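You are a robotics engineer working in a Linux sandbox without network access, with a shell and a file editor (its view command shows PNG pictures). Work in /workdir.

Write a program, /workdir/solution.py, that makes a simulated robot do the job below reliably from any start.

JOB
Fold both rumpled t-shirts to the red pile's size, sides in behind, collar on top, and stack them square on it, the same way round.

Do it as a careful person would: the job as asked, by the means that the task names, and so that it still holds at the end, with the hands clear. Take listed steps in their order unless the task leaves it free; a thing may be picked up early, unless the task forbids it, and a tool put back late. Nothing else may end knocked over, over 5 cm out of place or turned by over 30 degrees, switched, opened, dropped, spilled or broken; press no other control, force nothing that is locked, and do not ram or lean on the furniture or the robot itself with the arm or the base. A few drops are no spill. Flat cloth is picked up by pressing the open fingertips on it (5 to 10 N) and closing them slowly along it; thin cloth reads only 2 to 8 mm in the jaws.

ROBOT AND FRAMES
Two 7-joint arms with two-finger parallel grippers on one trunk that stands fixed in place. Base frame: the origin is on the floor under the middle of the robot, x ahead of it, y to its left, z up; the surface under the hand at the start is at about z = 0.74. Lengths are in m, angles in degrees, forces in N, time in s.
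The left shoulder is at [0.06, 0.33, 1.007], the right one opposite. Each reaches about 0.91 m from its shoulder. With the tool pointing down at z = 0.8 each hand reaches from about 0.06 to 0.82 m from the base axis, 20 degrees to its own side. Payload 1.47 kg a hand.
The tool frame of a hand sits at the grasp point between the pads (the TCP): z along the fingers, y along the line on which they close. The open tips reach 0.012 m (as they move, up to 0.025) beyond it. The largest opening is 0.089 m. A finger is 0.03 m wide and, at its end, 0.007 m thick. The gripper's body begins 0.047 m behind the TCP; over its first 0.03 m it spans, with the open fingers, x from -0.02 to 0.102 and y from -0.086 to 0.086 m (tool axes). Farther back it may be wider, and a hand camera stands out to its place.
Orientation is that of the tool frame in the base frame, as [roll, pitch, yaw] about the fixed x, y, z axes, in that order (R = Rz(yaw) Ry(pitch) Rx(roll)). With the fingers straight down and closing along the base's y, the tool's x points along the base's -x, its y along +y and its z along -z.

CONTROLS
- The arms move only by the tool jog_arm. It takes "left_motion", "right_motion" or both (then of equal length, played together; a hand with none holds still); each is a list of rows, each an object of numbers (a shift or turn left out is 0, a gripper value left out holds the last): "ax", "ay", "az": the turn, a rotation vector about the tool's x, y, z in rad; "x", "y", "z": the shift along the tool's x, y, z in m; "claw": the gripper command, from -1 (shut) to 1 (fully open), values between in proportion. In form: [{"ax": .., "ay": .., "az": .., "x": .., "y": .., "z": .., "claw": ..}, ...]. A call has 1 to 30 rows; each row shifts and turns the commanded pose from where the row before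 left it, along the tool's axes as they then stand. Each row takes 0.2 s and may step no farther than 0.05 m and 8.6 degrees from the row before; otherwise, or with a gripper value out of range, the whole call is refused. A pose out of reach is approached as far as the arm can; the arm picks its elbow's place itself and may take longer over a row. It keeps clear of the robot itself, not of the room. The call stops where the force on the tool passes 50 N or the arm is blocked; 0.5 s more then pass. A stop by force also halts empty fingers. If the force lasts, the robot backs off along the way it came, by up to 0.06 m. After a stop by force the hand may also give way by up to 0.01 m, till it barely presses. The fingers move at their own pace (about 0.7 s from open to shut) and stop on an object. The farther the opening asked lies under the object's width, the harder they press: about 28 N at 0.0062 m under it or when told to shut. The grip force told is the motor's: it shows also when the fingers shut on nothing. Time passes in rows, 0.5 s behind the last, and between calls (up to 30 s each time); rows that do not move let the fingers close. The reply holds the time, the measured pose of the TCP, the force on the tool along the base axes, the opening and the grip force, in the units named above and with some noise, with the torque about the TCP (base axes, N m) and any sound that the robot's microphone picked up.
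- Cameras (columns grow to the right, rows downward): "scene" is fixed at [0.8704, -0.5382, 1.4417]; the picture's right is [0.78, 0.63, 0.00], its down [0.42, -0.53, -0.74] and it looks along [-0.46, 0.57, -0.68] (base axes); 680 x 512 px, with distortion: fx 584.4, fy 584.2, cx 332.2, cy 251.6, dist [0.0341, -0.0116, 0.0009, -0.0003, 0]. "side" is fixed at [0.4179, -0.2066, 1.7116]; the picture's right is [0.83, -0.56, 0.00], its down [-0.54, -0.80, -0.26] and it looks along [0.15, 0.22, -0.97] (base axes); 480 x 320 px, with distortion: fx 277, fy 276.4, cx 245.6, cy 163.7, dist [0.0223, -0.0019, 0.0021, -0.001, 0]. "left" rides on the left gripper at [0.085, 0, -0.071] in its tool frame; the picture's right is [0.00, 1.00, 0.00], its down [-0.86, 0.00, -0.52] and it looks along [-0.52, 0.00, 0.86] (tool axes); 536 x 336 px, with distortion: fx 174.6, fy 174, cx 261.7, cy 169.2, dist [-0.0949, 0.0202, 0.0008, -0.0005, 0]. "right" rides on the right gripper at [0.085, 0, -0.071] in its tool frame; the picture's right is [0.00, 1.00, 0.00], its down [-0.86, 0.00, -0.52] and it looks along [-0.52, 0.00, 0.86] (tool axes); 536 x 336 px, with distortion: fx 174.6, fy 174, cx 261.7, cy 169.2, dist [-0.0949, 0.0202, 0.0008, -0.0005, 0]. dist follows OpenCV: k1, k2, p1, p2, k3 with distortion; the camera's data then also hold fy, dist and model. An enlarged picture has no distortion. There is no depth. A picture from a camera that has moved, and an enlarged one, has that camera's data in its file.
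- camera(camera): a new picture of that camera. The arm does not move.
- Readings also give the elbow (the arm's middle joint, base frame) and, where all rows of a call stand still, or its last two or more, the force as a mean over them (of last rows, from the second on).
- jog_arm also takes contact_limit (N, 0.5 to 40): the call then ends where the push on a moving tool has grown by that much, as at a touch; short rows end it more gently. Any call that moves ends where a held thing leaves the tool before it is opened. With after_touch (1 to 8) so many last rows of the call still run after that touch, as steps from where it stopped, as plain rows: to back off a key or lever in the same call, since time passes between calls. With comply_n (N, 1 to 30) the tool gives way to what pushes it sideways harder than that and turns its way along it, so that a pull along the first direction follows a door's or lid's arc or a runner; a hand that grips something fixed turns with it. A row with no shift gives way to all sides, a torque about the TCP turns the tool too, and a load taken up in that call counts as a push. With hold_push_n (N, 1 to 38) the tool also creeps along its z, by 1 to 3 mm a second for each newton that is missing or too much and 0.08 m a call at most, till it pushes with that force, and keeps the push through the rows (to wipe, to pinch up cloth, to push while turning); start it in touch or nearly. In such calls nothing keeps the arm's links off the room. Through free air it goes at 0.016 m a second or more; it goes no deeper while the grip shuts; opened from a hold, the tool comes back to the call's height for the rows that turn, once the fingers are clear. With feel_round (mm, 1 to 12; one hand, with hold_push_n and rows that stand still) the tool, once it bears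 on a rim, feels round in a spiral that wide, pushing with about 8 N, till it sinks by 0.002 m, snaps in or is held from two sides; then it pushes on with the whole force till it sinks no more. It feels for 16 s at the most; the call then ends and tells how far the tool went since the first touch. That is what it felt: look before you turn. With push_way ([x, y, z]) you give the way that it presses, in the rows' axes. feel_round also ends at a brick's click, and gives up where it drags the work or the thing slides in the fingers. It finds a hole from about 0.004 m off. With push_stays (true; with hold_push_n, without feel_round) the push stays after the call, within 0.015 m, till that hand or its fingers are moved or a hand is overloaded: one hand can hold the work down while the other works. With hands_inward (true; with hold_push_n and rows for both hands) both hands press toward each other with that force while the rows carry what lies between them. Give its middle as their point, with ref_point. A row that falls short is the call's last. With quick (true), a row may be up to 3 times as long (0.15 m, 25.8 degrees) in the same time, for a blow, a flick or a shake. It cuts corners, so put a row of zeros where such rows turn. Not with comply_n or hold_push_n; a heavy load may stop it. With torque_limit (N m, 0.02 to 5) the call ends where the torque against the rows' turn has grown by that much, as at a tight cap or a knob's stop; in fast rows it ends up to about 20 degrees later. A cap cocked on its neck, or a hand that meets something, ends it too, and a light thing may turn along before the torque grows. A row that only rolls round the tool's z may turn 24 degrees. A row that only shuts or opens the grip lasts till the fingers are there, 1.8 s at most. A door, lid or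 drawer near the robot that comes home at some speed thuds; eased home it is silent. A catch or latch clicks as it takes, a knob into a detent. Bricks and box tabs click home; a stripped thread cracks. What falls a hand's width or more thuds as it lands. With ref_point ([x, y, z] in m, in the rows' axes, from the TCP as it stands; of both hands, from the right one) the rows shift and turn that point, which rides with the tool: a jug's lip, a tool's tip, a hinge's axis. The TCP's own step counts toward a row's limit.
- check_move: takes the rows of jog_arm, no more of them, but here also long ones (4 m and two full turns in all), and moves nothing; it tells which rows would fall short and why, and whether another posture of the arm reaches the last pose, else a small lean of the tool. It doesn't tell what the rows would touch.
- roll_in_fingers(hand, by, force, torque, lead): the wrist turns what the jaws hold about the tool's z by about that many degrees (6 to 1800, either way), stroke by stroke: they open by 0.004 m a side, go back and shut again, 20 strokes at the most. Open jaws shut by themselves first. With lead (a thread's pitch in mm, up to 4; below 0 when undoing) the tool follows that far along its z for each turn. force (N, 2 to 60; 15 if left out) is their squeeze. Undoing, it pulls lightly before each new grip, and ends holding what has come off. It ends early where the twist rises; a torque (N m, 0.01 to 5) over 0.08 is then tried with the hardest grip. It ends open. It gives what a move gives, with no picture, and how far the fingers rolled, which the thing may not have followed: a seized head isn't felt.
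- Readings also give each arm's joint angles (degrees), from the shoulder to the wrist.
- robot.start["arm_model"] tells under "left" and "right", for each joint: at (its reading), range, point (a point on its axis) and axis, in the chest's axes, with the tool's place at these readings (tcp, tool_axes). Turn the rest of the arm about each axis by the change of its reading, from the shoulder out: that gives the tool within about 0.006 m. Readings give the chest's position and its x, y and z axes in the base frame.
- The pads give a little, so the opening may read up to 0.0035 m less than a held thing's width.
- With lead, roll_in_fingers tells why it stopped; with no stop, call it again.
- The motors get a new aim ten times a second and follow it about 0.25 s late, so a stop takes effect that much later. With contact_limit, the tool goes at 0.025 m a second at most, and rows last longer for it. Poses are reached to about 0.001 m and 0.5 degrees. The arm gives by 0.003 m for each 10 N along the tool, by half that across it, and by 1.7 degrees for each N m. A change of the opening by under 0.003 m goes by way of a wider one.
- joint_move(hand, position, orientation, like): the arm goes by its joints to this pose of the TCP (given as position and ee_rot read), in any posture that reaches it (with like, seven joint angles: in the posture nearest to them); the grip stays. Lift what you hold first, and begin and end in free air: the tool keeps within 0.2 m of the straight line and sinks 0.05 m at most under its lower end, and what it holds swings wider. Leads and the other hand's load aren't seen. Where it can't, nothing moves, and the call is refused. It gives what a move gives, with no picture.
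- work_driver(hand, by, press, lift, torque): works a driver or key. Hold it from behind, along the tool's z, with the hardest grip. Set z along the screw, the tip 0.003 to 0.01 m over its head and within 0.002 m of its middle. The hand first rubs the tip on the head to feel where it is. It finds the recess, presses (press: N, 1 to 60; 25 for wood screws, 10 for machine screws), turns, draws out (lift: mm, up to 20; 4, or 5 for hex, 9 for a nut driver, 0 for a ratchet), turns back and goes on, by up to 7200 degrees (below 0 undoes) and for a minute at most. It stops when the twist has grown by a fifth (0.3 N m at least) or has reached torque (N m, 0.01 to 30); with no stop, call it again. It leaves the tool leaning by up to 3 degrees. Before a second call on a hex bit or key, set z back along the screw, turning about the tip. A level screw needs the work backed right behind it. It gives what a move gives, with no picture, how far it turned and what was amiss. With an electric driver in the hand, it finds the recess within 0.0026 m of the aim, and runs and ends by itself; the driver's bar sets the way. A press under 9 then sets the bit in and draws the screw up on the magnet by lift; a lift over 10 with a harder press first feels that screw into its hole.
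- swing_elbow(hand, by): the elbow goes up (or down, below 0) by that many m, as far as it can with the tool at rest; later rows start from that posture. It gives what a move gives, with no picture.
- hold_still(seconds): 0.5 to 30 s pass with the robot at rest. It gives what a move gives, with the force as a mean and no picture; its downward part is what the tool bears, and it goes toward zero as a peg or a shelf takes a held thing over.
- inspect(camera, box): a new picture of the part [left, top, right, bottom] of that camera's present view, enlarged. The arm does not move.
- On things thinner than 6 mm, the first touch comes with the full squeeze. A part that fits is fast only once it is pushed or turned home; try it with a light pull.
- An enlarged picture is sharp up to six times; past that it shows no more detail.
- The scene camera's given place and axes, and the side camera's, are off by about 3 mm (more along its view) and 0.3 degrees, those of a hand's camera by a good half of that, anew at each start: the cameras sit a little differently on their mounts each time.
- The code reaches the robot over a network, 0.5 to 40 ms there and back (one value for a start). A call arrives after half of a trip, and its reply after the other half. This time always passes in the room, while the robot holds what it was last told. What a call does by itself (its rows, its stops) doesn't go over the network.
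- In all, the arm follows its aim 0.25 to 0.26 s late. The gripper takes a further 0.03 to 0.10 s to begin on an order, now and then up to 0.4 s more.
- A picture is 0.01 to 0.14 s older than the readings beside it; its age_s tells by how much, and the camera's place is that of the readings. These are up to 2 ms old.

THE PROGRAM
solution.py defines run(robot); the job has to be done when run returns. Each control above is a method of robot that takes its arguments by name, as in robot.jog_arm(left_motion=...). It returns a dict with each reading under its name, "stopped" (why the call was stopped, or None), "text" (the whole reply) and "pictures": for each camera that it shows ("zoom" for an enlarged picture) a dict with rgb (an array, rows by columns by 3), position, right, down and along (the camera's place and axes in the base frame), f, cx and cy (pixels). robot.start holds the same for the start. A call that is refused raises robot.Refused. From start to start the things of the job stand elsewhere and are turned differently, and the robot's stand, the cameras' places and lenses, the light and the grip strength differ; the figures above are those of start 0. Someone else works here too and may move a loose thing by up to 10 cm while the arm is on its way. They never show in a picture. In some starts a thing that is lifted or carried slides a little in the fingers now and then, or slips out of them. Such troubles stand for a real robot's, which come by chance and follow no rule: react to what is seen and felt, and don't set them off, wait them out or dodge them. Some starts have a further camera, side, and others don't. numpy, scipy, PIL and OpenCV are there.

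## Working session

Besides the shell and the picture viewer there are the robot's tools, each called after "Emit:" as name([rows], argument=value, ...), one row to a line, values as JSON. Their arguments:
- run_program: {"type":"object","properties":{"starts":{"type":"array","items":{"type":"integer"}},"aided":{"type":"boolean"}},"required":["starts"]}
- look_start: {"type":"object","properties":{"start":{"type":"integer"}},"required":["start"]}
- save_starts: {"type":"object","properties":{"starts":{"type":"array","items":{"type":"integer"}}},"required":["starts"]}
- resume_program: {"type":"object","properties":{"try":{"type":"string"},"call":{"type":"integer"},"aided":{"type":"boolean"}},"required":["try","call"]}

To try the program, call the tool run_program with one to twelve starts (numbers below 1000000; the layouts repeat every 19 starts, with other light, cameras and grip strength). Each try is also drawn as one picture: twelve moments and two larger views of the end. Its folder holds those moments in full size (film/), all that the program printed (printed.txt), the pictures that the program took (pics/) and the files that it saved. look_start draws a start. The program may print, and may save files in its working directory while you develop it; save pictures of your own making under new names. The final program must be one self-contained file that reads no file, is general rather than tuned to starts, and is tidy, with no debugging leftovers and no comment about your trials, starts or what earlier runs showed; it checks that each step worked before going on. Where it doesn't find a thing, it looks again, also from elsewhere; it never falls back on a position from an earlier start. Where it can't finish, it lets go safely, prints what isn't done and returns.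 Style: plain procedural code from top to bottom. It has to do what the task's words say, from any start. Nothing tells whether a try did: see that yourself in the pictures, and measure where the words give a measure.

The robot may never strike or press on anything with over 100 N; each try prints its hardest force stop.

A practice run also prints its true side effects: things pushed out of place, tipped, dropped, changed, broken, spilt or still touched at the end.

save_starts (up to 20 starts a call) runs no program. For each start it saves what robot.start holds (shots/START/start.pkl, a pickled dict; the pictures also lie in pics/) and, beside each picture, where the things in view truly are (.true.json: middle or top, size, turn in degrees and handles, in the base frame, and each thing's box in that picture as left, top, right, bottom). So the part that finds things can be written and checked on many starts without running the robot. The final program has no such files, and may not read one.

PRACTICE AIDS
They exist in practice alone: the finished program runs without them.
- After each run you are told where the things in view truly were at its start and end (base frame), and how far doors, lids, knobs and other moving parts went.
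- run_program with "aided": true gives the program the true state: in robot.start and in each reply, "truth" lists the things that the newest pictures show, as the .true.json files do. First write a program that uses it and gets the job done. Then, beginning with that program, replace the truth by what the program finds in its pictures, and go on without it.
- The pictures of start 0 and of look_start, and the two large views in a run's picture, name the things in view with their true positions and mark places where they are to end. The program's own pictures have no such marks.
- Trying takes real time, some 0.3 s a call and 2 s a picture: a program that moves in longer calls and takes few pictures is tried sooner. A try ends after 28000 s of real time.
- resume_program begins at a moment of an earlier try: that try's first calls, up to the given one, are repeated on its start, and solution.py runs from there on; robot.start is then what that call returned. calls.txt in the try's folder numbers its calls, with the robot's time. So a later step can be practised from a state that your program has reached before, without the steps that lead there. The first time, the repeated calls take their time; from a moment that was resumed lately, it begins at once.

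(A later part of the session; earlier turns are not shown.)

Emit:
run_program(starts=[247,248,249,251,253,256,257,258,259,260,264,265])

```text
start 247: the program ran to its end; ended at 470 s after 274 calls; force stops 0; side effects: none; picture: runs/026_start247/film.png
truly, at the start (base frame, m): yellow t-shirt middle [0.612, 0.185, 0.753]; cream t-shirt middle [0.611, -0.268, 0.751]; sample basket middle [0.628, 0.205, 0.765], turned -89.0 degrees
truly, at the end (base frame, m): yellow t-shirt middle [0.621, -0.553, 0.811]; cream t-shirt middle [0.614, -0.559, 0.79]; sample basket middle [0.628, 0.205, 0.765], turned -89.0 degrees; folded red t-shirt middle [0.621, -0.562, 0.771], turned -91.0 degrees
93
   drift right [ 0.599 -0.412] [-0.0015 -0.0015] match 0.98
   pressed [(0.0053, 4.0), (0.0026, 7.5)]
   size cream [0.198 0.212] fill 0.93
   pile [ 0.615 -0.572] 0.0 expected [ 0.615 -0.572]
   drift right [ 0.664 -0.675] [-0.003  -0.0015] match 1.00
   pile [ 0.53  -0.346] -5.0 expected [ 0.516 -0.36 ]
   drift right [ 0.603 -0.249] [-0.0015  0.0105] match 0.99
   pile [ 0.526 -0.357] -4.0 expected [ 0.516 -0.36 ]
   drift right [ 0.621 -0.183] [-0.0045  0.    ] match 0.99
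   pressed [(0.0034, 5.6), (0.0054, 6.6)]
   drift right [ 0.481 -0.251] [-0.003   0.0015] match 0.94
   pile [ 0.596 -0.563] -4.0 expected [ 0.615 -0.572]
   drift right [ 0.479 -0.509] [-0.0015  0.    ] match 0.99
   pile [ 0.629 -0.567] -2.0 expected [ 0.615 -0.572]
   stacked cream [-0.1   -0.105] [0.12 0.11] middle [0.009 0.002]
   area: edge 0.396 hem 0.012 basket 0.042 0.042
  hang yellow [0.779 0.121] [0.471 0.117] True
   drift right [0.471 0.117] [-0.0045 -0.003 ] match 0.98
   pressed [(0.0057, 5.5)]
   drift left [0.779 0.121] [-0.003 -0.003] match 0.94
   pressed [(0.0061, 4.8)]
   span 0.399 0.0052 0.0041
   laid: turn -0.4 length 0.454 width 0.255 near 0.437 hem 0.017 tips [[0.03, 0.005], [0.135, 0.0]] cuff [0.332 0.099] print 0.0007 0.0000 neat True
   drift right [ 0.759 -0.333] [ 0.    -0.006] match 0.99
   pressed [(0.0022, 6.7), (0.002, 5.8)]
   size yellow [0.18 0.45] fill 0.90
   drift right [ 0.598 -0.418] [-0.0015 -0.0015] match 0.98
   pressed [(0.0054, 4.7), (0.003, 6.2)]
   size yellow [0.191 0.219] fill 0.91
   pile [ 0.629 -0.567] -2.0 expected [ 0.629 -0.567]
   drift right [ 0.689 -0.672] [-0.0015 -0.0015] match 0.99
Sliding the pile: something is in the way beside the pile.
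   pile [ 0.629 -0.567] -2.0 expected [ 0.629 -0.567]
   drift right [ 0.689 -0.672] [-0.0015  0.    ] match 0.99
   pile [ 0.543 -0.356] -12.0 expected [ 0.516 -0.368]
   drift right [ 0.677 -0.307] [ 0.0135 -0.0015] match 0.97
   pile [ 0.525 -0.36 ] -14.0 expected [ 0.516 -0.368]
   drift right [ 0.601 -0.19 ] [-0.0015 -0.0015] match 0.99
   pressed [(0.0019, 5.1), (0.0054, 4.2)]
   drift right [ 0.487 -0.245] [0.0015 0.0135] match 0.96
   pile [ 0.582 -0.539] -9.0 expected [ 0.629 -0.567]
   drift right [ 0.47  -0.475] [-0.003  0.   ] match 0.99
   pile [ 0.647 -0.551] -1.0 expected [ 0.629 -0.567]
   drift right [ 0.77  -0.478] [0.0225 0.003 ] match 0.96
   pile [ 0.62  -0.559] -3.0 expected [ 0.629 -0.567]
   stacked yellow [-0.105 -0.097] [0.117 0.118] middle [0.004 0.006]

start 248: the program ran to its end; ended at 385 s after 222 calls; force stops 0; side effects: none; picture: runs/026_start248/film.png
truly, at the start (base frame, m): yellow t-shirt middle [0.452, 0.355, 0.753]; cream t-shirt middle [0.474, -0.202, 0.751]; sample basket middle [0.467, 0.375, 0.765], turned -87.0 degrees
truly, at the end (base frame, m): yellow t-shirt middle [0.473, -0.538, 0.811]; cream t-shirt middle [0.48, -0.539, 0.79]; sample basket middle [0.467, 0.375, 0.765], turned -87.0 degrees
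gth 0.451 width 0.266 near 0.423 hem 0.072 tips [[0.071, 0.0], [0.182, 0.006]] cuff [0.368 0.133] print 0.0368 0.0114 neat False
  hang cream [0.621 0.052] [ 0.643 -0.333] False
   drift right [ 0.643 -0.333] [ 0.     -0.0015] match 0.99
   pressed [(0.0013, 4.9), (0.0007, 5.7)]
   span 0.399 0.0041 0.004
   laid: turn -0.0 length 0.448 width 0.251 near 0.419 hem 0.051 tips [[0.035, 0.003], [0.142, 0.0]] cuff [0.329 0.11 ] print 0.0000 0.0000 neat True
   drift right [ 0.741 -0.278] [ 0.003  -0.0015] match 0.98
   pressed [(0.0019, 5.2), (0.0019, 6.4)]
   size cream [0.181 0.444] fill 0.93
   drift right [ 0.581 -0.376] [ 0.0015 -0.0015] match 0.99
   pressed [(0.004, 6.5), (0.003, 4.0)]
   size cream [0.2   0.214] fill 0.89
   pile [ 0.468 -0.528] 2.7 expected [ 0.469 -0.528]
   drift right [ 0.457 -0.632] [ 0.    -0.003] match 1.00
   pile [ 0.481 -0.323] 6.7 expected [ 0.49  -0.326]
   drift right [ 0.602 -0.142] [-0.003   0.0015] match 1.00
   pressed [(0.0023, 5.5), (0.0053, 7.4)]
   drift right [ 0.488 -0.217] [-0.0315  0.006 ] match 0.89
Sliding the pile: the pile has moved.
   pile [ 0.481 -0.322] 6.7 expected [ 0.481 -0.323]
   drift right [ 0.487 -0.217] [-0.03   0.006] match 0.87
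   pile [ 0.468 -0.53 ] 3.7 expected [ 0.468 -0.528]
   stacked cream [-0.102 -0.116] [0.124 0.109] middle [ 0.013 -0.001]
   area: edge 0.246 hem 0.068 basket 0.202 0.205
  hang yellow [0.622 0.295] [0.31  0.283] True
   drift right [0.31  0.283] [-0.003  -0.0015] match 0.98
   pressed [(0.0057, 5.3)]
   drift left [0.622 0.295] [-0.003 -0.003] match 0.95
   pressed [(0.0061, 5.0)]
   span 0.401 0.0041 0.0041
   laid: turn 1.0 length 0.456 width 0.253 near 0.433 hem 0.064 tips [[0.021, 0.009], [0.128, 0.0]] cuff [0.332 0.096] print 0.0013 0.0000 neat True
   drift right [ 0.763 -0.274] [ 0.0015 -0.0015] match 0.99
   pressed [(0.002, 4.5), (0.0021, 4.6)]
   size yellow [0.174 0.449] fill 0.92
   drift right [ 0.597 -0.362] [ 0.0015 -0.0015] match 0.99
   pressed [(0.0049, 4.7), (0.0031, 4.9)]
   size yellow [0.19 0.22] fill 0.88
   pile [ 0.468 -0.53 ] 3.7 expected [ 0.468 -0.53 ]
   drift right [ 0.458 -0.635] [ 0.003  -0.0015] match 1.00
   pile [ 0.485 -0.315] 5.7 expected [ 0.49  -0.315]
   drift right [ 0.606 -0.134] [0.0045 0.0015] match 0.99
   pressed [(0.0047, 7.1), (0.0053, 5.0)]
   drift right [ 0.494 -0.21 ] [-0.0195  0.0225] match 0.86
   pile [ 0.477 -0.536] 3.7 expected [ 0.468 -0.53 ]
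   stacked yellow [-0.112 -0.101] [0.109 0.099] middle [0.002 0.001]

start 249: the program ran to its end; ended at 400 s after 232 calls; force stops 0; side effects: none; picture: runs/026_start249/film.png
truly, at the start (base frame, m): yellow t-shirt middle [0.46, 0.326, 0.753]; cream t-shirt middle [0.408, -0.21, 0.751]; sample basket middle [0.48, 0.341, 0.765], turned -101.0 degrees
truly, at the end (base frame, m): yellow t-shirt middle [0.408, -0.536, 0.812]; cream t-shirt middle [0.412, -0.533, 0.791]; sample basket middle [0.48, 0.341, 0.765], turned -101.0 degrees; folded red t-shirt middle [0.414, -0.528, 0.771], turned -80.0 degrees; folded red t-shirt middle [0.419, -0.524, 0.75], turned -82.0 degrees
181, 0.006]] cuff [0.367 0.134] print 0.0362 0.0132 neat False
  hang cream [0.624 0.048] [ 0.637 -0.34 ] False
   drift right [ 0.637 -0.34 ] [-0.0015 -0.0015] match 0.99
   pressed [(0.0011, 4.8), (0.0008, 4.2)]
   span 0.401 0.0036 0.004
   laid: turn -0.0 length 0.450 width 0.251 near 0.418 hem 0.051 tips [[0.033, 0.003], [0.139, 0.0]] cuff [0.327 0.11 ] print 0.0009 0.0000 neat True
   drift right [ 0.738 -0.279] [ 0.0015 -0.0015] match 0.99
   pressed [(0.0023, 5.9), (0.0021, 5.9)]
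   size cream [0.177 0.443] fill 0.94
   drift right [ 0.575 -0.38 ] [ 0.0015 -0.003 ] match 0.99
   pressed [(0.0052, 6.2), (0.003, 4.8)]
   size cream [0.185 0.212] fill 0.94
   pile [ 0.419 -0.526] 1.8 expected [ 0.419 -0.526]
   drift right [ 0.38  -0.629] [-0.006 -0.003] match 0.99
   pile [ 0.466 -0.328] 3.8 expected [ 0.49  -0.333]
   drift right [ 0.346 -0.301] [-0.0045 -0.0015] match 0.99
   pile [ 0.499 -0.327] 5.8 expected [ 0.49  -0.333]
   drift right [ 0.583 -0.158] [-0.003  0.   ] match 1.00
   pressed [(0.0039, 4.5), (0.0058, 4.3)]
   drift right [ 0.542 -0.22 ] [0.0015 0.0045] match 0.96
   pile [ 0.421 -0.524] 7.8 expected [ 0.419 -0.526]
   stacked cream [-0.102 -0.099] [0.121 0.115] middle [0.007 0.004]
   area: edge 0.195 hem 0.083 basket 0.144 0.144
  hang yellow [0.608 0.228] [0.301 0.288] True
   drift right [0.301 0.288] [0. 0.] match 1.00
   pressed [(0.0057, 6.1)]
   drift left [0.608 0.228] [-0.0045 -0.0015] match 0.95
   pressed [(0.0059, 4.7)]
   span 0.400 0.0041 0.0034
   laid: turn -0.0 length 0.453 width 0.255 near 0.441 hem 0.088 tips [[0.027, 0.007], [0.133, 0.0]] cuff [0.333 0.096] print 0.0017 0.0002 neat True
   drift right [ 0.767 -0.258] [ 0.    -0.003] match 0.99
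   pressed [(0.0023, 4.1), (0.0021, 5.7)]
   size yellow [0.174 0.45 ] fill 0.89
   drift right [ 0.591 -0.35 ] [ 0.0015 -0.0015] match 0.99
   pressed [(0.0054, 4.8), (0.0025, 6.5)]
   size yellow [0.189 0.215] fill 0.88
   pile [ 0.421 -0.524] 7.8 expected [ 0.421 -0.524]
   drift right [ 0.389 -0.632] [0.     0.0015] match 0.99
   pile [ 0.477 -0.297] 4.8 expected [ 0.49  -0.293]
   drift right [ 0.609 -0.11 ] [-0.0015  0.    ] match 0.96
   pressed [(0.002, 4.3), (0.0059, 4.7)]
   drift right [ 0.502 -0.192] [-0.0045  0.021 ] match 0.96
   pile [ 0.442 -0.527] 7.8 expected [ 0.421 -0.524]
   drift right [ 0.563 -0.541] [0.0135 0.0045] match 0.90
   pile [ 0.412 -0.533] 10.8 expected [ 0.421 -0.524]
   stacked yellow [-0.109 -0.099] [0.116 0.094] middle [ 0.002 -0.001]

start 251: the program ran to its end; ended at 374 s after 209 calls; force stops 0; side effects: none; picture: runs/026_start251/film.png
truly, at the start (base frame, m): yellow t-shirt middle [0.532, 0.259, 0.753]; cream t-shirt middle [0.557, -0.258, 0.751]; sample basket middle [0.547, 0.279, 0.765], turned -85.0 degrees
truly, at the end (base frame, m): yellow t-shirt middle [0.507, -0.569, 0.813]; cream t-shirt middle [0.492, -0.573, 0.792]; sample basket middle [0.547, 0.279, 0.765], turned -85.0 degrees; folded red t-shirt middle [0.506, -0.571, 0.771], turned -91.0 degrees; folded red t-shirt middle [0.507, -0.573, 0.75], turned -91.0 degrees
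h 1.00
   pressed [(0.001, 5.3)]
   drift right [ 0.674 -0.368] [-0.0135 -0.0135] match 0.94
   pressed [(0.0011, 4.1)]
   span 0.380 0.0033 0.0038
   laid: turn -0.0 length 0.453 width 0.269 near 0.407 hem 0.043 tips [[0.072, 0.0], [0.182, 0.006]] cuff [0.373 0.134] print 0.0340 0.0095 neat False
  hang cream [0.612 0.027] [ 0.627 -0.364] False
   drift right [ 0.627 -0.364] [0. 0.] match 0.99
   pressed [(0.0012, 4.2), (0.0009, 5.1)]
   span 0.405 0.0041 0.0041
   laid: turn 0.4 length 0.457 width 0.254 near 0.410 hem 0.024 tips [[0.031, 0.005], [0.141, 0.0]] cuff [0.33  0.108] print 0.0000 0.0000 neat True
   drift right [ 0.735 -0.31 ] [0.003 0.   ] match 0.99
   pressed [(0.0021, 5.5), (0.0023, 5.2)]
   size cream [0.181 0.454] fill 0.92
   drift right [ 0.572 -0.407] [0. 0.] match 0.99
   pressed [(0.0051, 5.5), (0.0031, 4.3)]
   size cream [0.195 0.224] fill 0.90
   pile [ 0.515 -0.575] 1.8 expected [ 0.515 -0.574]
   drift right [ 0.526 -0.678] [-0.0015 -0.003 ] match 0.99
   pile [ 0.49  -0.338] 4.8 expected [ 0.49  -0.348]
   drift right [ 0.586 -0.173] [-0.003   0.0015] match 0.99
   pressed [(0.0002, 3.7), (0.0046, 6.2)]
   drift right [ 0.48  -0.236] [-0.003   0.0045] match 0.89
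   pile [ 0.507 -0.571] 1.8 expected [ 0.515 -0.575]
   stacked cream [-0.115 -0.097] [0.106 0.107] middle [-0.007  0.001]
   area: edge 0.291 hem 0.030 basket 0.123 0.123
  hang yellow [0.698 0.203] [0.395 0.17 ] True
   drift right [0.395 0.17 ] [-0.003   0.0015] match 0.98
   pressed [(0.0055, 5.3)]
   drift left [0.698 0.203] [-0.0015 -0.0015] match 0.95
   pressed [(0.0059, 4.6)]
   span 0.399 0.004 0.0045
   laid: turn -0.0 length 0.456 width 0.260 near 0.409 hem 0.036 tips [[0.033, 0.006], [0.141, 0.0]] cuff [0.343 0.102] print 0.0017 0.0000 neat True
   drift right [ 0.745 -0.308] [0.003 0.   ] match 1.00
   pressed [(0.0023, 6.0), (0.002, 6.2)]
   size yellow [0.176 0.451] fill 0.92
   drift right [ 0.573 -0.405] [0.0015 0.0015] match 0.99
   pressed [(0.0053, 4.8), (0.0031, 5.4)]
   size yellow [0.188 0.211] fill 0.91
   pile [ 0.507 -0.571] 1.8 expected [ 0.507 -0.571]
   drift right [ 0.514 -0.674] [ 0.     -0.0015] match 1.00
   pile [ 0.491 -0.336] 2.8 expected [ 0.49  -0.342]
   drift right [ 0.571 -0.167] [0.     0.0015] match 0.97
   pressed [(0.0015, 4.8), (0.0052, 6.6)]
   drift right [ 0.484 -0.233] [-0.0075  0.012 ] match 0.88
   pile [ 0.505 -0.571] -0.2 expected [ 0.507 -0.571]
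   stacked yellow [-0.106 -0.104] [0.117 0.111] middle [0.005 0.003]

start 253: the program ran to its end; ended at 403 s after 233 calls; force stops 0; side effects: none; picture: runs/026_start253/film.png
truly, at the start (base frame, m): yellow t-shirt middle [0.43, 0.181, 0.753]; cream t-shirt middle [0.426, -0.305, 0.751]; sample basket middle [0.448, 0.198, 0.765], turned -96.0 degrees
truly, at the end (base frame, m): yellow t-shirt middle [0.419, -0.624, 0.812]; cream t-shirt middle [0.411, -0.626, 0.792]; sample basket middle [0.448, 0.198, 0.765], turned -96.0 degrees; folded red t-shirt middle [0.419, -0.62, 0.771], turned -82.0 degrees; folded red t-shirt middle [0.424, -0.617, 0.75], turned -83.0 degrees
 [0.185, 0.006]] cuff [0.375 0.134] print 0.0250 0.0088 neat False
  hang cream [ 0.622 -0.011] [ 0.637 -0.402] False
   drift right [ 0.637 -0.402] [0. 0.] match 0.99
   pressed [(0.001, 4.7), (0.0006, 6.8)]
   span 0.407 0.0038 0.004
   laid: turn -0.0 length 0.456 width 0.256 near 0.413 hem -0.018 tips [[0.033, 0.005], [0.142, 0.0]] cuff [0.332 0.107] print 0.0000 0.0000 neat True
   drift right [ 0.738 -0.357] [0. 0.] match 0.99
   pressed [(0.0026, 4.4), (0.0022, 4.1)]
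   size cream [0.174 0.453] fill 0.93
   drift right [ 0.567 -0.459] [ 0.     -0.0015] match 0.99
   pressed [(0.0057, 5.7), (0.0031, 4.5)]
   size cream [0.198 0.225] fill 0.86
   pile [ 0.42  -0.623] 1.9 expected [ 0.421 -0.623]
   drift right [ 0.388 -0.725] [-0.0015 -0.003 ] match 0.99
   pile [ 0.466 -0.391] 4.9 expected [ 0.49  -0.399]
   drift right [ 0.343 -0.348] [-0.003  -0.0015] match 0.99
   pile [ 0.5   -0.392] 7.9 expected [ 0.49  -0.399]
   drift right [ 0.576 -0.224] [-0.0015  0.0015] match 1.00
   pressed [(0.0012, 5.9), (0.0048, 6.3)]
   drift right [ 0.537 -0.284] [-0.0045  0.006 ] match 0.96
   pile [ 0.421 -0.616] 7.9 expected [ 0.42  -0.623]
   stacked cream [-0.117 -0.115] [0.108 0.114] middle [-0.003 -0.001]
   area: edge 0.193 hem -0.015 basket 0.015 0.015
  hang yellow [0.587 0.096] [0.276 0.125] True
   drift right [0.276 0.125] [0.    0.003] match 0.99
   pressed [(0.0058, 4.5)]
   drift left [0.587 0.096] [-0.003  -0.0015] match 0.94
   pressed [(0.0059, 4.5)]
   span 0.402 0.0052 0.0037
   laid: turn -1.0 length 0.453 width 0.253 near 0.412 hem -0.008 tips [[0.032, 0.006], [0.137, 0.0]] cuff [0.336 0.102] print 0.0000 0.0000 neat True
   drift right [ 0.735 -0.36 ] [ 0.     -0.0015] match 0.99
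   pressed [(0.0025, 4.8), (0.002, 7.1)]
   size yellow [0.172 0.45 ] fill 0.93
   drift right [ 0.565 -0.452] [0.0015 0.    ] match 0.99
   pressed [(0.0047, 4.8), (0.0035, 4.9)]
   size yellow [0.189 0.214] fill 0.91
   pile [ 0.422 -0.617] 7.9 expected [ 0.421 -0.616]
   drift right [ 0.388 -0.724] [0.     0.0015] match 1.00
   pile [ 0.478 -0.396] 5.9 expected [ 0.49  -0.398]
   drift right [ 0.57  -0.221] [0.0015 0.0015] match 0.99
   pressed [(0.0014, 5.2), (0.0049, 6.5)]
   drift right [ 0.505 -0.291] [-0.009   0.0195] match 0.96
   pile [ 0.449 -0.612] 8.9 expected [ 0.422 -0.617]
   drift right [ 0.567 -0.593] [0.0135 0.    ] match 0.96
   pile [ 0.419 -0.619] 9.9 expected [ 0.422 -0.617]
   stacked yellow [-0.109 -0.115] [0.117 0.099] middle [ 0.005 -0.003]

start 256: the program ran to its end; ended at 405 s after 233 calls; force stops 0; side effects: none; picture: runs/026_start256/film.png
truly, at the start (base frame, m): yellow t-shirt middle [0.403, 0.327, 0.753]; cream t-shirt middle [0.422, -0.192, 0.751]; sample basket middle [0.42, 0.345, 0.765], turned -94.0 degrees
truly, at the end (base frame, m): yellow t-shirt middle [0.423, -0.493, 0.812]; cream t-shirt middle [0.43, -0.498, 0.791]; folded red t-shirt middle [0.425, -0.48, 0.771], turned -76.0 degrees; folded red t-shirt middle [0.43, -0.476, 0.75], turned -78.0 degrees; sample basket middle [0.42, 0.345, 0.765], turned -94.0 degrees
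[0.372 0.147] print 0.0317 0.0090 neat False
  hang cream [0.646 0.103] [ 0.675 -0.288] False
   drift right [ 0.675 -0.288] [-0.0045  0.0015] match 0.99
   pressed [(0.001, 4.8), (0.0009, 6.0)]
   span 0.402 0.0045 0.0037
   laid: turn -0.5 length 0.447 width 0.242 near 0.456 hem 0.098 tips [[0.032, 0.002], [0.139, 0.0]] cuff [0.321 0.11 ] print 0.0000 0.0000 neat True
   drift right [ 0.768 -0.235] [-0.0015  0.    ] match 0.98
   pressed [(0.002, 6.5), (0.0019, 4.6)]
   size cream [0.183 0.441] fill 0.93
   drift right [ 0.611 -0.333] [ 0.     -0.0015] match 0.99
   pressed [(0.0046, 4.2), (0.0031, 5.0)]
   size cream [0.191 0.211] fill 0.92
   pile [ 0.421 -0.479] 2.4 expected [ 0.421 -0.479]
   drift right [ 0.384 -0.582] [-0.003  -0.0015] match 1.00
   pile [ 0.47  -0.281] 5.4 expected [ 0.49  -0.284]
   drift right [ 0.35  -0.266] [-0.006  -0.0015] match 0.99
   pile [ 0.5   -0.281] 7.4 expected [ 0.49  -0.284]
   drift right [ 0.628 -0.104] [-0.006  0.   ] match 0.99
   pressed [(0.0007, 5.8), (0.0052, 6.4)]
   drift right [ 0.543 -0.172] [0.     0.0165] match 0.92
   pile [ 0.433 -0.481] 13.4 expected [ 0.421 -0.479]
   stacked cream [-0.101 -0.114] [0.121 0.097] middle [ 0.01  -0.007]
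   area: edge 0.196 hem 0.113 basket 0.166 0.166
  hang yellow [0.561 0.246] [0.251 0.269] True
   drift right [0.251 0.269] [-0.0015 -0.0015] match 0.99
   pressed [(0.0056, 5.8)]
   drift left [0.561 0.246] [-0.003  -0.0015] match 0.95
   pressed [(0.0059, 4.7)]
   span 0.400 0.0041 0.0046
   laid: turn -0.2 length 0.453 width 0.251 near 0.455 hem 0.112 tips [[0.028, 0.007], [0.132, 0.0]] cuff [0.331 0.101] print 0.0000 0.0000 neat True
   drift right [ 0.779 -0.232] [-0.0015  0.    ] match 0.99
   pressed [(0.0023, 5.1), (0.0022, 5.3)]
   size yellow [0.173 0.445] fill 0.91
   drift right [ 0.6   -0.323] [ 0.0015 -0.0015] match 0.99
   pressed [(0.0048, 5.6), (0.0031, 5.1)]
   size yellow [0.177 0.214] fill 0.94
   pile [ 0.433 -0.481] 13.4 expected [ 0.433 -0.481]
   drift right [ 0.402 -0.592] [-0.0075  0.    ] match 0.97
   pile [ 0.49  -0.277] 6.4 expected [ 0.49  -0.272]
   drift right [ 0.616 -0.095] [0.0015 0.0015] match 0.99
   pressed [(0.0041, 4.4), (0.0056, 4.1)]
   drift right [ 0.52  -0.171] [-0.003  0.03 ] match 0.95
   pile [ 0.464 -0.491] 12.4 expected [ 0.433 -0.481]
   drift right [ 0.595 -0.535] [0.0165 0.003 ] match 0.91
   pile [ 0.429 -0.489] 14.4 expected [ 0.433 -0.481]
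   stacked yellow [-0.11  -0.098] [0.111 0.088] middle [-0.002 -0.002]

start 257: the program ran to its end; ended at 406 s after 229 calls; force stops 0; side effects: none; picture: runs/026_start257/film.png
truly, at the start (base frame, m): yellow t-shirt middle [0.427, 0.23, 0.753]; cream t-shirt middle [0.427, -0.306, 0.751]; sample basket middle [0.439, 0.252, 0.765], turned -80.0 degrees
truly, at the end (base frame, m): yellow t-shirt middle [0.415, -0.634, 0.812]; cream t-shirt middle [0.409, -0.638, 0.791]; sample basket middle [0.439, 0.252, 0.765], turned -80.0 degrees; folded red t-shirt middle [0.415, -0.63, 0.771], turned -80.0 degrees; folded red t-shirt middle [0.418, -0.626, 0.75], turned -83.0 degrees
 [0.19, 0.014]] cuff [0.368 0.158] print 0.0226 0.0080 neat False
  hang cream [0.604 0.046] [ 0.644 -0.342] False
   drift right [ 0.644 -0.342] [-0.0045  0.0015] match 0.99
   pressed [(0.0011, 6.1), (0.0007, 5.3)]
   span 0.404 0.0036 0.0044
   laid: turn 1.0 length 0.451 width 0.248 near 0.406 hem 0.018 tips [[0.03, 0.005], [0.142, 0.0]] cuff [0.326 0.109] print 0.0000 0.0000 neat True
   drift right [ 0.73  -0.301] [-0.0015  0.    ] match 0.99
   pressed [(0.002, 4.6), (0.002, 5.3)]
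   size cream [0.179 0.445] fill 0.94
   drift right [ 0.573 -0.401] [ 0.     -0.0015] match 0.99
   pressed [(0.0042, 6.2), (0.003, 5.0)]
   size cream [0.194 0.216] fill 0.90
   pile [ 0.421 -0.626] 2.2 expected [ 0.421 -0.626]
   drift right [ 0.394 -0.729] [ 0.     -0.0015] match 0.99
   pile [ 0.47  -0.356] 5.2 expected [ 0.49 -0.36]
   drift right [ 0.347 -0.332] [-0.0045  0.    ] match 0.99
   pile [ 0.499 -0.356] 7.2 expected [ 0.49 -0.36]
   drift right [ 0.579 -0.181] [0.003 0.   ] match 0.99
   pressed [(0.0042, 4.0), (0.0063, 4.5)]
   drift right [ 0.53 -0.25] [0.0045 0.012 ] match 0.95
   pile [ 0.416 -0.63 ] 7.2 expected [ 0.421 -0.626]
   stacked cream [-0.111 -0.107] [0.118 0.112] middle [-0.     0.003]
   area: edge 0.195 hem 0.030 basket 0.073 0.085
  hang yellow [0.598 0.194] [0.293 0.139] True
   drift right [0.293 0.139] [ 0.0015 -0.0045] match 0.99
   pressed [(0.0057, 4.8)]
   drift left [0.598 0.194] [-0.0015 -0.003 ] match 0.95
   pressed [(0.006, 6.2)]
   span 0.399 0.0048 0.0037
   laid: turn -0.0 length 0.457 width 0.257 near 0.405 hem 0.031 tips [[0.031, 0.007], [0.136, 0.0]] cuff [0.335 0.1  ] print 0.0032 0.0000 neat True
   drift right [ 0.733 -0.316] [-0.0015  0.    ] match 1.00
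   pressed [(0.0023, 4.3), (0.0022, 4.4)]
   size yellow [0.18  0.454] fill 0.91
   drift right [ 0.565 -0.406] [0.0015 0.    ] match 0.99
   pressed [(0.0052, 4.7), (0.0031, 4.9)]
   size yellow [0.185 0.219] fill 0.91
   pile [ 0.416 -0.63 ] 7.2 expected [ 0.416 -0.63 ]
   drift right [ 0.388 -0.736] [0.003  0.0045] match 1.00
   pile [ 0.477 -0.358] 6.2 expected [ 0.49  -0.356]
   drift right [ 0.571 -0.176] [0.0015 0.    ] match 0.99
   pressed [(0.0037, 4.4), (0.0057, 4.7)]
   drift right [ 0.5   -0.253] [-0.003   0.0195] match 0.96
   pile [ 0.442 -0.636] 9.2 expected [ 0.416 -0.63 ]
   drift right [ 0.568 -0.664] [0.012 0.003] match 0.95
   pile [ 0.418 -0.637] 12.2 expected [ 0.416 -0.63 ]
   stacked yellow [-0.112 -0.101] [0.119 0.109] middle [0.003 0.004]

start 258: the program ran to its end; ended at 408 s after 247 calls; force stops 0; side effects: none; picture: runs/026_start258/film.png
truly, at the start (base frame, m): yellow t-shirt middle [0.605, 0.277, 0.753]; cream t-shirt middle [0.629, -0.263, 0.751]; sample basket middle [0.62, 0.298, 0.765], turned -86.0 degrees
truly, at the end (base frame, m): yellow t-shirt middle [0.628, -0.553, 0.813]; cream t-shirt middle [0.622, -0.559, 0.792]; sample basket middle [0.62, 0.298, 0.765], turned -86.0 degrees; folded red t-shirt middle [0.629, -0.552, 0.771], turned -86.0 degrees; folded red t-shirt middle [0.63, -0.554, 0.75], turned -87.0 degrees
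  pressed [(0.0011, 6.0), (0.001, 5.1)]
   span 0.403 0.0035 0.0039
   laid: turn -0.0 length 0.448 width 0.248 near 0.433 hem 0.027 tips [[0.032, 0.004], [0.138, 0.0]] cuff [0.324 0.109] print 0.0000 0.0000 neat True
   drift right [ 0.75  -0.302] [0.0015 0.    ] match 0.99
   pressed [(0.0022, 5.2), (0.0023, 4.4)]
   size cream [0.177 0.445] fill 0.94
   drift right [ 0.588 -0.403] [0.0015 0.    ] match 0.99
   pressed [(0.0055, 4.5), (0.0034, 4.1)]
   size cream [0.2   0.213] fill 0.89
   pile [ 0.612 -0.574] 0.0 expected [ 0.612 -0.574]
   drift right [ 0.658 -0.676] [ 0.0015 -0.0015] match 1.00
   pile [ 0.521 -0.341] -5.0 expected [ 0.513 -0.351]
   drift right [ 0.607 -0.169] [-0.0015  0.003 ] match 0.98
   pressed [(0.0024, 5.7), (0.006, 4.3)]
   drift right [ 0.48  -0.234] [0.0045 0.018 ] match 0.91
   pile [ 0.58  -0.566] -3.0 expected [ 0.612 -0.574]
   drift right [ 0.46  -0.536] [-0.003  0.   ] match 0.99
   pile [ 0.62  -0.563] 2.0 expected [ 0.612 -0.574]
   stacked cream [-0.11  -0.113] [0.118 0.107] middle [ 0.002 -0.003]
   area: edge 0.393 hem 0.030 basket 0.144 0.147
  hang yellow [0.774 0.222] [0.471 0.186] True
   drift right [0.471 0.186] [-0.0045 -0.0015] match 0.98
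   pressed [(0.0057, 5.5)]
   drift left [0.774 0.222] [-0.003 -0.003] match 0.96
   pressed [(0.0059, 4.4)]
   span 0.397 0.0055 0.0038
   laid: turn -0.0 length 0.441 width 0.255 near 0.430 hem 0.028 tips [[0.045, 0.0], [0.155, 0.0]] cuff [0.351 0.111] print 0.0002 0.0000 neat True
   drift right [ 0.774 -0.291] [0.0015 0.    ] match 1.00
   pressed [(0.0021, 4.9), (0.0021, 5.2)]
   size yellow [0.192 0.439] fill 0.91
   drift right [ 0.597 -0.396] [ 0.0015 -0.0015] match 1.00
   pressed [(0.0046, 5.7), (0.0033, 4.8)]
   size yellow [0.195 0.211] fill 0.95
   pile [ 0.62  -0.563] 2.0 expected [ 0.62  -0.563]
   drift right [ 0.671 -0.664] [0.0015 0.    ] match 1.00
   pile [ 0.529 -0.342] -3.0 expected [ 0.513 -0.35 ]
   drift right [ 0.606 -0.175] [0.003 0.   ] match 0.99
   pressed [(0.0049, 6.4), (0.0045, 7.7)]
   drift right [ 0.486 -0.236] [0.0015 0.015 ] match 0.94
   pile [ 0.597 -0.56 ] 0.0 expected [ 0.62  -0.563]
   drift right [ 0.476 -0.544] [-0.0015  0.    ] match 0.99
Sliding the pile: something is in the way beside the pile.
   pile [ 0.598 -0.56 ] 0.0 expected [ 0.597 -0.56 ]
   drift right [ 0.477 -0.544] [-0.003 -0.003] match 1.00
   pile [ 0.626 -0.555] 4.0 expected [ 0.62  -0.563]
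   stacked yellow [-0.102 -0.105] [0.124 0.109] middle [0.008 0.002]

start 259: the program ran to its end; ended at 380 s after 211 calls; force stops 0; side effects: none; picture: runs/026_start259/film.png
truly, at the start (base frame, m): yellow t-shirt middle [0.601, 0.312, 0.753]; cream t-shirt middle [0.563, -0.223, 0.751]; sample basket middle [0.614, 0.334, 0.765], turned -80.0 degrees
truly, at the end (base frame, m): yellow t-shirt middle [0.534, -0.508, 0.813]; cream t-shirt middle [0.531, -0.502, 0.792]; folded red t-shirt middle [0.534, -0.513, 0.771], turned -95.0 degrees; folded red t-shirt middle [0.529, -0.519, 0.75], turned -97.0 degrees; sample basket middle [0.614, 0.334, 0.765], turned -80.0 degrees

   pressed [(0.001, 5.0)]
   drift right [ 0.694 -0.316] [-0.0105 -0.0165] match 0.95
   pressed [(0.0008, 4.7)]
   span 0.381 0.0038 0.0043
   laid: turn -0.2 length 0.449 width 0.266 near 0.427 hem 0.069 tips [[0.07, 0.0], [0.179, 0.006]] cuff [0.368 0.135] print 0.0272 0.0088 neat False
  hang cream [0.628 0.052] [ 0.642 -0.336] False
   drift right [ 0.642 -0.336] [ 0.     -0.0045] match 0.99
   pressed [(0.0014, 5.0), (0.0008, 5.7)]
   span 0.399 0.0055 0.0039
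   laid: turn 0.4 length 0.449 width 0.257 near 0.418 hem 0.051 tips [[0.037, 0.005], [0.145, 0.0]] cuff [0.331 0.11 ] print 0.0000 0.0000 neat True
   drift right [ 0.744 -0.274] [ 0.003  -0.0045] match 0.99
   pressed [(0.0021, 7.1), (0.0022, 5.8)]
   size cream [0.186 0.445] fill 0.92
   drift right [ 0.588 -0.37 ] [0. 0.] match 0.99
   pressed [(0.005, 5.1), (0.0029, 5.2)]
   size cream [0.193 0.214] fill 0.93
   pile [ 0.567 -0.522] 0.0 expected [ 0.567 -0.521]
   drift right [ 0.606 -0.624] [-0.0045 -0.0045] match 0.99
   pile [ 0.497 -0.304] -3.0 expected [ 0.49  -0.317]
   drift right [ 0.605 -0.132] [-0.003   0.0015] match 0.99
   pressed [(0.0042, 6.2), (0.0047, 4.5)]
   drift right [ 0.464 -0.199] [0.     0.0015] match 0.94
   pile [ 0.554 -0.515] -4.0 expected [ 0.567 -0.522]
   stacked cream [-0.109 -0.097] [0.113 0.111] middle [-0.     0.005]
   area: edge 0.346 hem 0.077 basket 0.166 0.166
  hang yellow [0.774 0.278] [0.473 0.216] True
   drift right [0.473 0.216] [0. 0.] match 0.98
   pressed [(0.0059, 4.4)]
   drift left [0.774 0.278] [-0.0015 -0.003 ] match 0.95
   pressed [(0.0061, 4.0)]
   span 0.398 0.0048 0.0037
   laid: turn 0.3 length 0.452 width 0.253 near 0.441 hem 0.075 tips [[0.024, 0.008], [0.133, 0.0]] cuff [0.331 0.099] print 0.0000 0.0000 neat True
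   drift right [ 0.766 -0.263] [ 0.003 -0.006] match 0.99
   pressed [(0.002, 6.4), (0.0021, 5.1)]
   size yellow [0.18 0.45] fill 0.90
   drift right [ 0.604 -0.348] [ 0.0015 -0.0015] match 0.99
   pressed [(0.0039, 5.1), (0.0025, 6.3)]
   size yellow [0.185 0.22 ] fill 0.90
   pile [ 0.554 -0.515] -4.0 expected [ 0.554 -0.515]
   drift right [ 0.585 -0.62 ] [-0.0045 -0.003 ] match 0.99
   pile [ 0.49  -0.288] -4.0 expected [ 0.49  -0.299]
   drift right [ 0.609 -0.118] [0.003  0.0015] match 0.98
   pressed [(0.0042, 4.9), (0.0062, 4.5)]
   drift right [ 0.46  -0.183] [-0.0165  0.015 ] match 0.95
   pile [ 0.539 -0.507] -8.0 expected [ 0.554 -0.515]
   stacked yellow [-0.109 -0.097] [0.112 0.102] middle [0.001 0.004]

start 260: the program ran to its end; ended at 259 s after 131 calls; force stops 0; side effects: none; picture: runs/026_start260/film.png
truly, at the start (base frame, m): yellow t-shirt middle [0.521, 0.192, 0.753]; cream t-shirt middle [0.536, -0.313, 0.751]; sample basket middle [0.535, 0.212, 0.765], turned -84.0 degrees
truly, at the end (base frame, m): yellow t-shirt middle [0.521, 0.192, 0.753]; cream t-shirt middle [0.515, -0.24, 0.748]; sample basket middle [0.535, 0.212, 0.765], turned -84.0 degrees; folded red t-shirt middle [0.516, -0.625, 0.771], turned -89.0 degrees; folded red t-shirt middle [0.515, -0.633, 0.75], turned -91.0 degrees
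   area: edge 0.295 hem 0.003 basket 0.033 0.033
  hang cream [ 0.393 -0.39 ] [ 0.683 -0.38 ] False
   drift left [ 0.393 -0.39 ] [0.0015 0.0015] match 0.99
   pressed [(0.0018, 5.9)]
   drift right [ 0.683 -0.38 ] [-0.0105 -0.0195] match 0.93
   pressed [(0.0009, 4.3)]
   span 0.380 0.0037 0.0034
   laid: turn -2.0 length 0.433 width 0.248 near 0.420 hem 0.023 tips [[0.086, 0.0], [0.19, 0.014]] cuff [0.37  0.155] print 0.0328 0.0131 neat False
  hang cream [ 0.614 -0.025] [ 0.634 -0.374] False
   drift right [ 0.634 -0.374] [-0.0075  0.003 ] match 0.99
   pressed [(0.0001, 4.1), (0.0008, 5.2)]
   span 0.402 0.0027 0.0042
   laid: turn -0.0 length 0.445 width 0.281 near 0.420 hem -0.005 tips [[0.022, 0.003], [0.155, 0.002]] cuff [0.294 0.1  ] print 0.0078 0.0000 neat False
  hang cream [ 0.668 -0.085] [ 0.611 -0.404] False
   drift right [ 0.611 -0.404] [-0.0015  0.003 ] match 0.96
   pressed [(0.0007, 4.7), (0.0011, 5.8)]
   span 0.394 0.0024 0.0046
   laid: turn -1.5 length 0.436 width 0.279 near 0.419 hem -0.009 tips [[0.06, 0.0], [0.159, 0.021]] cuff [0.317 0.176] print 0.0250 0.0021 neat True
  hang cream [ 0.622 -0.063] [ 0.604 -0.403] False
   drift right [ 0.604 -0.403] [-0.0045  0.0015] match 0.98
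   pressed [(-0.0001, 5.9), (0.0007, 4.7)]
   span 0.399 0.0028 0.0046
   laid: turn -0.3 length 0.466 width 0.280 near 0.413 hem 0.002 tips [[0.034, 0.018], [0.131, 0.0]] cuff [0.32  0.111] print 0.0024 0.0000 neat False
  hang cream [ 0.639 -0.054] [ 0.579 -0.432] False
   drift right [ 0.579 -0.432] [-0.003   0.0045] match 0.98
   pressed [(0.0009, 6.8), (0.0011, 5.5)]
   span 0.397 0.0033 0.0039
   laid: turn -0.0 length 0.441 width 0.237 near 0.407 hem -0.009 tips [[0.025, 0.0], [0.13, 0.011]] cuff [0.289 0.143] print 0.0153 0.0022 neat False
  hang cream [ 0.601 -0.033] [ 0.574 -0.405] False
   drift right [ 0.574 -0.405] [-0.0045  0.0015] match 0.97
   pressed [(0.0007, 5.4), (0.0007, 4.0)]
   span 0.399 0.0028 0.0042
   laid: turn -2.8 length 0.444 width 0.249 near 0.417 hem 0.018 tips [[0.049, 0.003], [0.155, 0.0]] cuff [0.299 0.125] print 0.0058 0.0000 neat False
  hang cream [ 0.606 -0.033] [ 0.59  -0.412] False
   drift right [ 0.59  -0.412] [-0.0045  0.0045] match 0.98
   pressed [(0.001, 4.6), (0.0012, 4.6)]
   span 0.394 0.0036 0.004
Not done: folding and stacking the cream and the yellow shirt (it would not lie flat).

start 264: the program ran to its end; ended at 389 s after 215 calls; force stops 0; side effects: none; picture: runs/026_start264/film.png
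truly, at the start (base frame, m): yellow t-shirt middle [0.444, 0.209, 0.753]; cream t-shirt middle [0.401, -0.317, 0.751]; sample basket middle [0.46, 0.229, 0.765], turned -89.0 degrees
truly, at the end (base frame, m): yellow t-shirt middle [0.448, -0.628, 0.812]; cream t-shirt middle [0.446, -0.627, 0.791]; sample basket middle [0.436, 0.236, 0.765], turned -90.0 degrees; folded red t-shirt middle [0.441, -0.627, 0.771], turned -86.0 degrees; folded red t-shirt middle [0.447, -0.626, 0.75], turned -89.0 degrees
  pressed [(0.0013, 4.8)]
   drift right [ 0.55  -0.385] [-0.0075 -0.0165] match 0.89
   pressed [(0.0006, 4.8)]
   span 0.363 0.005 0.0037
   laid: turn -2.4 length 0.460 width 0.261 near 0.414 hem 0.098 tips [[0.083, 0.0], [0.193, 0.013]] cuff [0.375 0.149] print 0.0220 0.0062 neat False
  hang cream [0.605 0.054] [ 0.631 -0.332] False
   drift right [ 0.631 -0.332] [-0.0045  0.    ] match 0.99
   pressed [(0.001, 4.3), (0.0007, 6.5)]
   span 0.398 0.004 0.0039
   laid: turn -1.1 length 0.454 width 0.256 near 0.414 hem 0.038 tips [[0.035, 0.003], [0.143, 0.0]] cuff [0.328 0.116] print 0.0000 0.0000 neat True
   drift right [ 0.729 -0.303] [-0.0045  0.0015] match 0.99
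   pressed [(0.0024, 5.4), (0.0023, 4.8)]
   size cream [0.18  0.448] fill 0.92
   drift right [ 0.566 -0.407] [-0.0015  0.    ] match 0.99
   pressed [(0.0047, 5.3), (0.0027, 4.4)]
   size cream [0.194 0.219] fill 0.91
   pile [ 0.422 -0.628] 2.7 expected [ 0.421 -0.628]
   drift right [ 0.396 -0.731] [0. 0.] match 1.00
   pile [ 0.471 -0.353] 5.7 expected [ 0.49  -0.356]
   drift right [ 0.587 -0.179] [-0.006   0.0015] match 0.99
   pressed [(0.0002, 5.5), (0.0053, 6.0)]
   drift right [ 0.49  -0.249] [-0.0015  0.0075] match 0.92
   pile [ 0.431 -0.63 ] 4.7 expected [ 0.422 -0.628]
   stacked cream [-0.105 -0.109] [0.125 0.12 ] middle [0.011 0.001]
   area: edge 0.195 hem 0.030 basket 0.075 0.075
  hang yellow [0.581 0.151] [0.271 0.149] True
   drift right [0.271 0.149] [ 0.     -0.0015] match 0.99
   pressed [(0.0055, 5.4)]
   drift left [0.581 0.151] [ 0.    -0.003] match 0.95
   pressed [(0.0059, 4.2)]
   span 0.401 0.0037 0.0035
   laid: turn -0.7 length 0.452 width 0.250 near 0.415 hem 0.031 tips [[0.028, 0.006], [0.135, 0.0]] cuff [0.334 0.102] print 0.0000 0.0000 neat True
   drift right [ 0.738 -0.318] [-0.0045  0.    ] match 1.00
   pressed [(0.0024, 4.4), (0.0021, 5.2)]
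   size yellow [0.174 0.448] fill 0.91
   drift right [ 0.567 -0.411] [0. 0.] match 1.00
   pressed [(0.0048, 5.3), (0.0029, 5.8)]
   size yellow [0.182 0.218] fill 0.95
   pile [ 0.431 -0.63 ] 4.7 expected [ 0.431 -0.63 ]
   drift right [ 0.408 -0.733] [-0.0015  0.0045] match 0.99
   pile [ 0.479 -0.365] 5.7 expected [ 0.49  -0.366]
   drift right [ 0.574 -0.19 ] [0.003  0.0015] match 0.98
   pressed [(0.0052, 4.9), (0.0054, 4.3)]
   drift right [ 0.498 -0.261] [-0.0075  0.0225] match 0.92
   pile [ 0.445 -0.627] 5.7 expected [ 0.431 -0.63 ]
   stacked yellow [-0.1   -0.114] [0.132 0.096] middle [ 0.017 -0.005]

start 265: the program ran to its end; ended at 240 s after 134 calls; force stops 0; side effects: sample pile was pushed out of place; sample pile was pushed out of place; picture: runs/026_start265/film.png
truly, at the start (base frame, m): yellow t-shirt middle [0.446, 0.179, 0.753]; cream t-shirt middle [0.484, -0.289, 0.751]; sample basket middle [0.456, 0.203, 0.765], turned -72.0 degrees
truly, at the end (base frame, m): yellow t-shirt middle [0.446, 0.179, 0.753]; cream t-shirt middle [0.472, -0.327, 0.747]; sample basket middle [0.456, 0.203, 0.765], turned -72.0 degrees
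   area: edge 0.193 hem -0.032 basket -0.008 -0.002
  hang cream [ 0.333 -0.356] [ 0.624 -0.367] False
   drift left [ 0.333 -0.356] [0.0045 0.003 ] match 0.99
   pressed [(0.0012, 6.9)]
   drift right [ 0.624 -0.367] [-0.006 -0.021] match 0.95
   pressed [(0.0008, 5.6)]
   span 0.378 0.0037 0.0033
   laid: turn 1.4 length 0.458 width 0.269 near 0.404 hem -0.018 tips [[0.082, 0.0], [0.19, 0.009]] cuff [0.372 0.147] print 0.0222 0.0063 neat False
  hang cream [ 0.603 -0.022] [ 0.641 -0.408] False
   drift right [ 0.641 -0.408] [-0.0015  0.0015] match 0.99
   pressed [(0.0009, 4.4), (0.0007, 4.0)]
   span 0.402 0.0037 0.0037
   laid: turn 0.5 length 0.453 width 0.256 near 0.408 hem -0.038 tips [[0.034, 0.004], [0.142, 0.0]] cuff [0.324 0.118] print 0.0000 0.0000 neat True
   drift right [ 0.729 -0.356] [0.    0.003] match 0.99
   pressed [(0.0023, 5.1), (0.0021, 6.1)]
   size cream [0.171 0.446] fill 0.94
   drift right [ 0.565 -0.47 ] [-0.0015 -0.0015] match 0.98
   pressed [(0.0057, 7.7), (0.0032, 4.8)]
Folding the cream shirt in half: the right hand missed the cloth.
   size cream [0.175 0.441] fill 0.92
   drift right [ 0.552 -0.485] [ 0.0015 -0.003 ] match 0.99
   pressed [(0.0061, 5.4), (0.003, 5.3)]
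Folding the cream shirt in half: the right hand missed the cloth.
   size cream [0.179 0.438] fill 0.90
   drift right [ 0.537 -0.5  ] [0.0015 0.    ] match 0.98
   pressed [(0.0064, 6.5), (0.0042, 5.6)]
Folding the cream shirt in half: the right hand missed the cloth.
   size cream [0.18  0.439] fill 0.90
   drift right [ 0.523 -0.515] [ 0.0015 -0.0015] match 0.96
   pressed [(0.0064, 5.1), (0.0039, 6.6)]
Folding the cream shirt in half: the right hand missed the cloth.
   size cream [0.179 0.436] fill 0.92
Not done: folding and stacking the cream and the yellow shirt (it would not fold in half).
```

```bash
cd /workdir && cat tmp/fin.py; cat tmp/pick.py; ls runs/026_start247 runs/026_start247/film; ls runs/026_start247/pics | tail -5
```

```text
import sys,glob; sys.path.insert(0,'/workdir/tmp')
from geo import *
# fin.py "box" res cols z RUN RUN ... : last zoom of each run as a top view
box=eval(sys.argv[1]); res=float(sys.argv[2]); cols=int(sys.argv[3]); z=float(sys.argv[4])
ims=[];lab=[]
for a in sys.argv[5:]:
    for r in sorted(glob.glob('/workdir/runs/%s*'%a)):
        fs=sorted(glob.glob(r+'/pics/*zoom.png'))
        if fs: ims.append(top(load(fs[-1]),*box,z,res)); lab.append(r.split('/')[-1].replace('_start',':'))
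mont(ims,cols,'/workdir/tmp/a.png',1,lab)
import sys,glob; sys.path.insert(0,'/workdir/tmp')
from geo import *
# pick.py "box" res cols z run:pic run:pic ...
box=eval(sys.argv[1]); res=float(sys.argv[2]); cols=int(sys.argv[3]); z=float(sys.argv[4])
ims=[];lab=[]
for a in sys.argv[5:]:
    r,ps=a.split(':')
    for p in ps.split(','):
        f=glob.glob('/workdir/runs/%s/pics/%03d_*.png'%(r,int(p)))[0]
        ims.append(top(load(f),*box,z,res)); lab.append(r.split('start')[-1]+':'+p)
mont(ims,cols,'/workdir/tmp/a.png',1,lab)
runs/026_start247:
calls.txt
film
film.png
log.txt
pics
printed.txt
solution.py

runs/026_start247/film:
00_0s.png
01_27s.png
02_54s.png
03_75s.png
04_100s.png
05_133s.png
06_171s.png
07_216s.png
08_272s.png
09_331s.png
10_413s.png
11_470s.png
303_right.png
310_right.json
310_right.png
311_zoom.json
311_zoom.png
```

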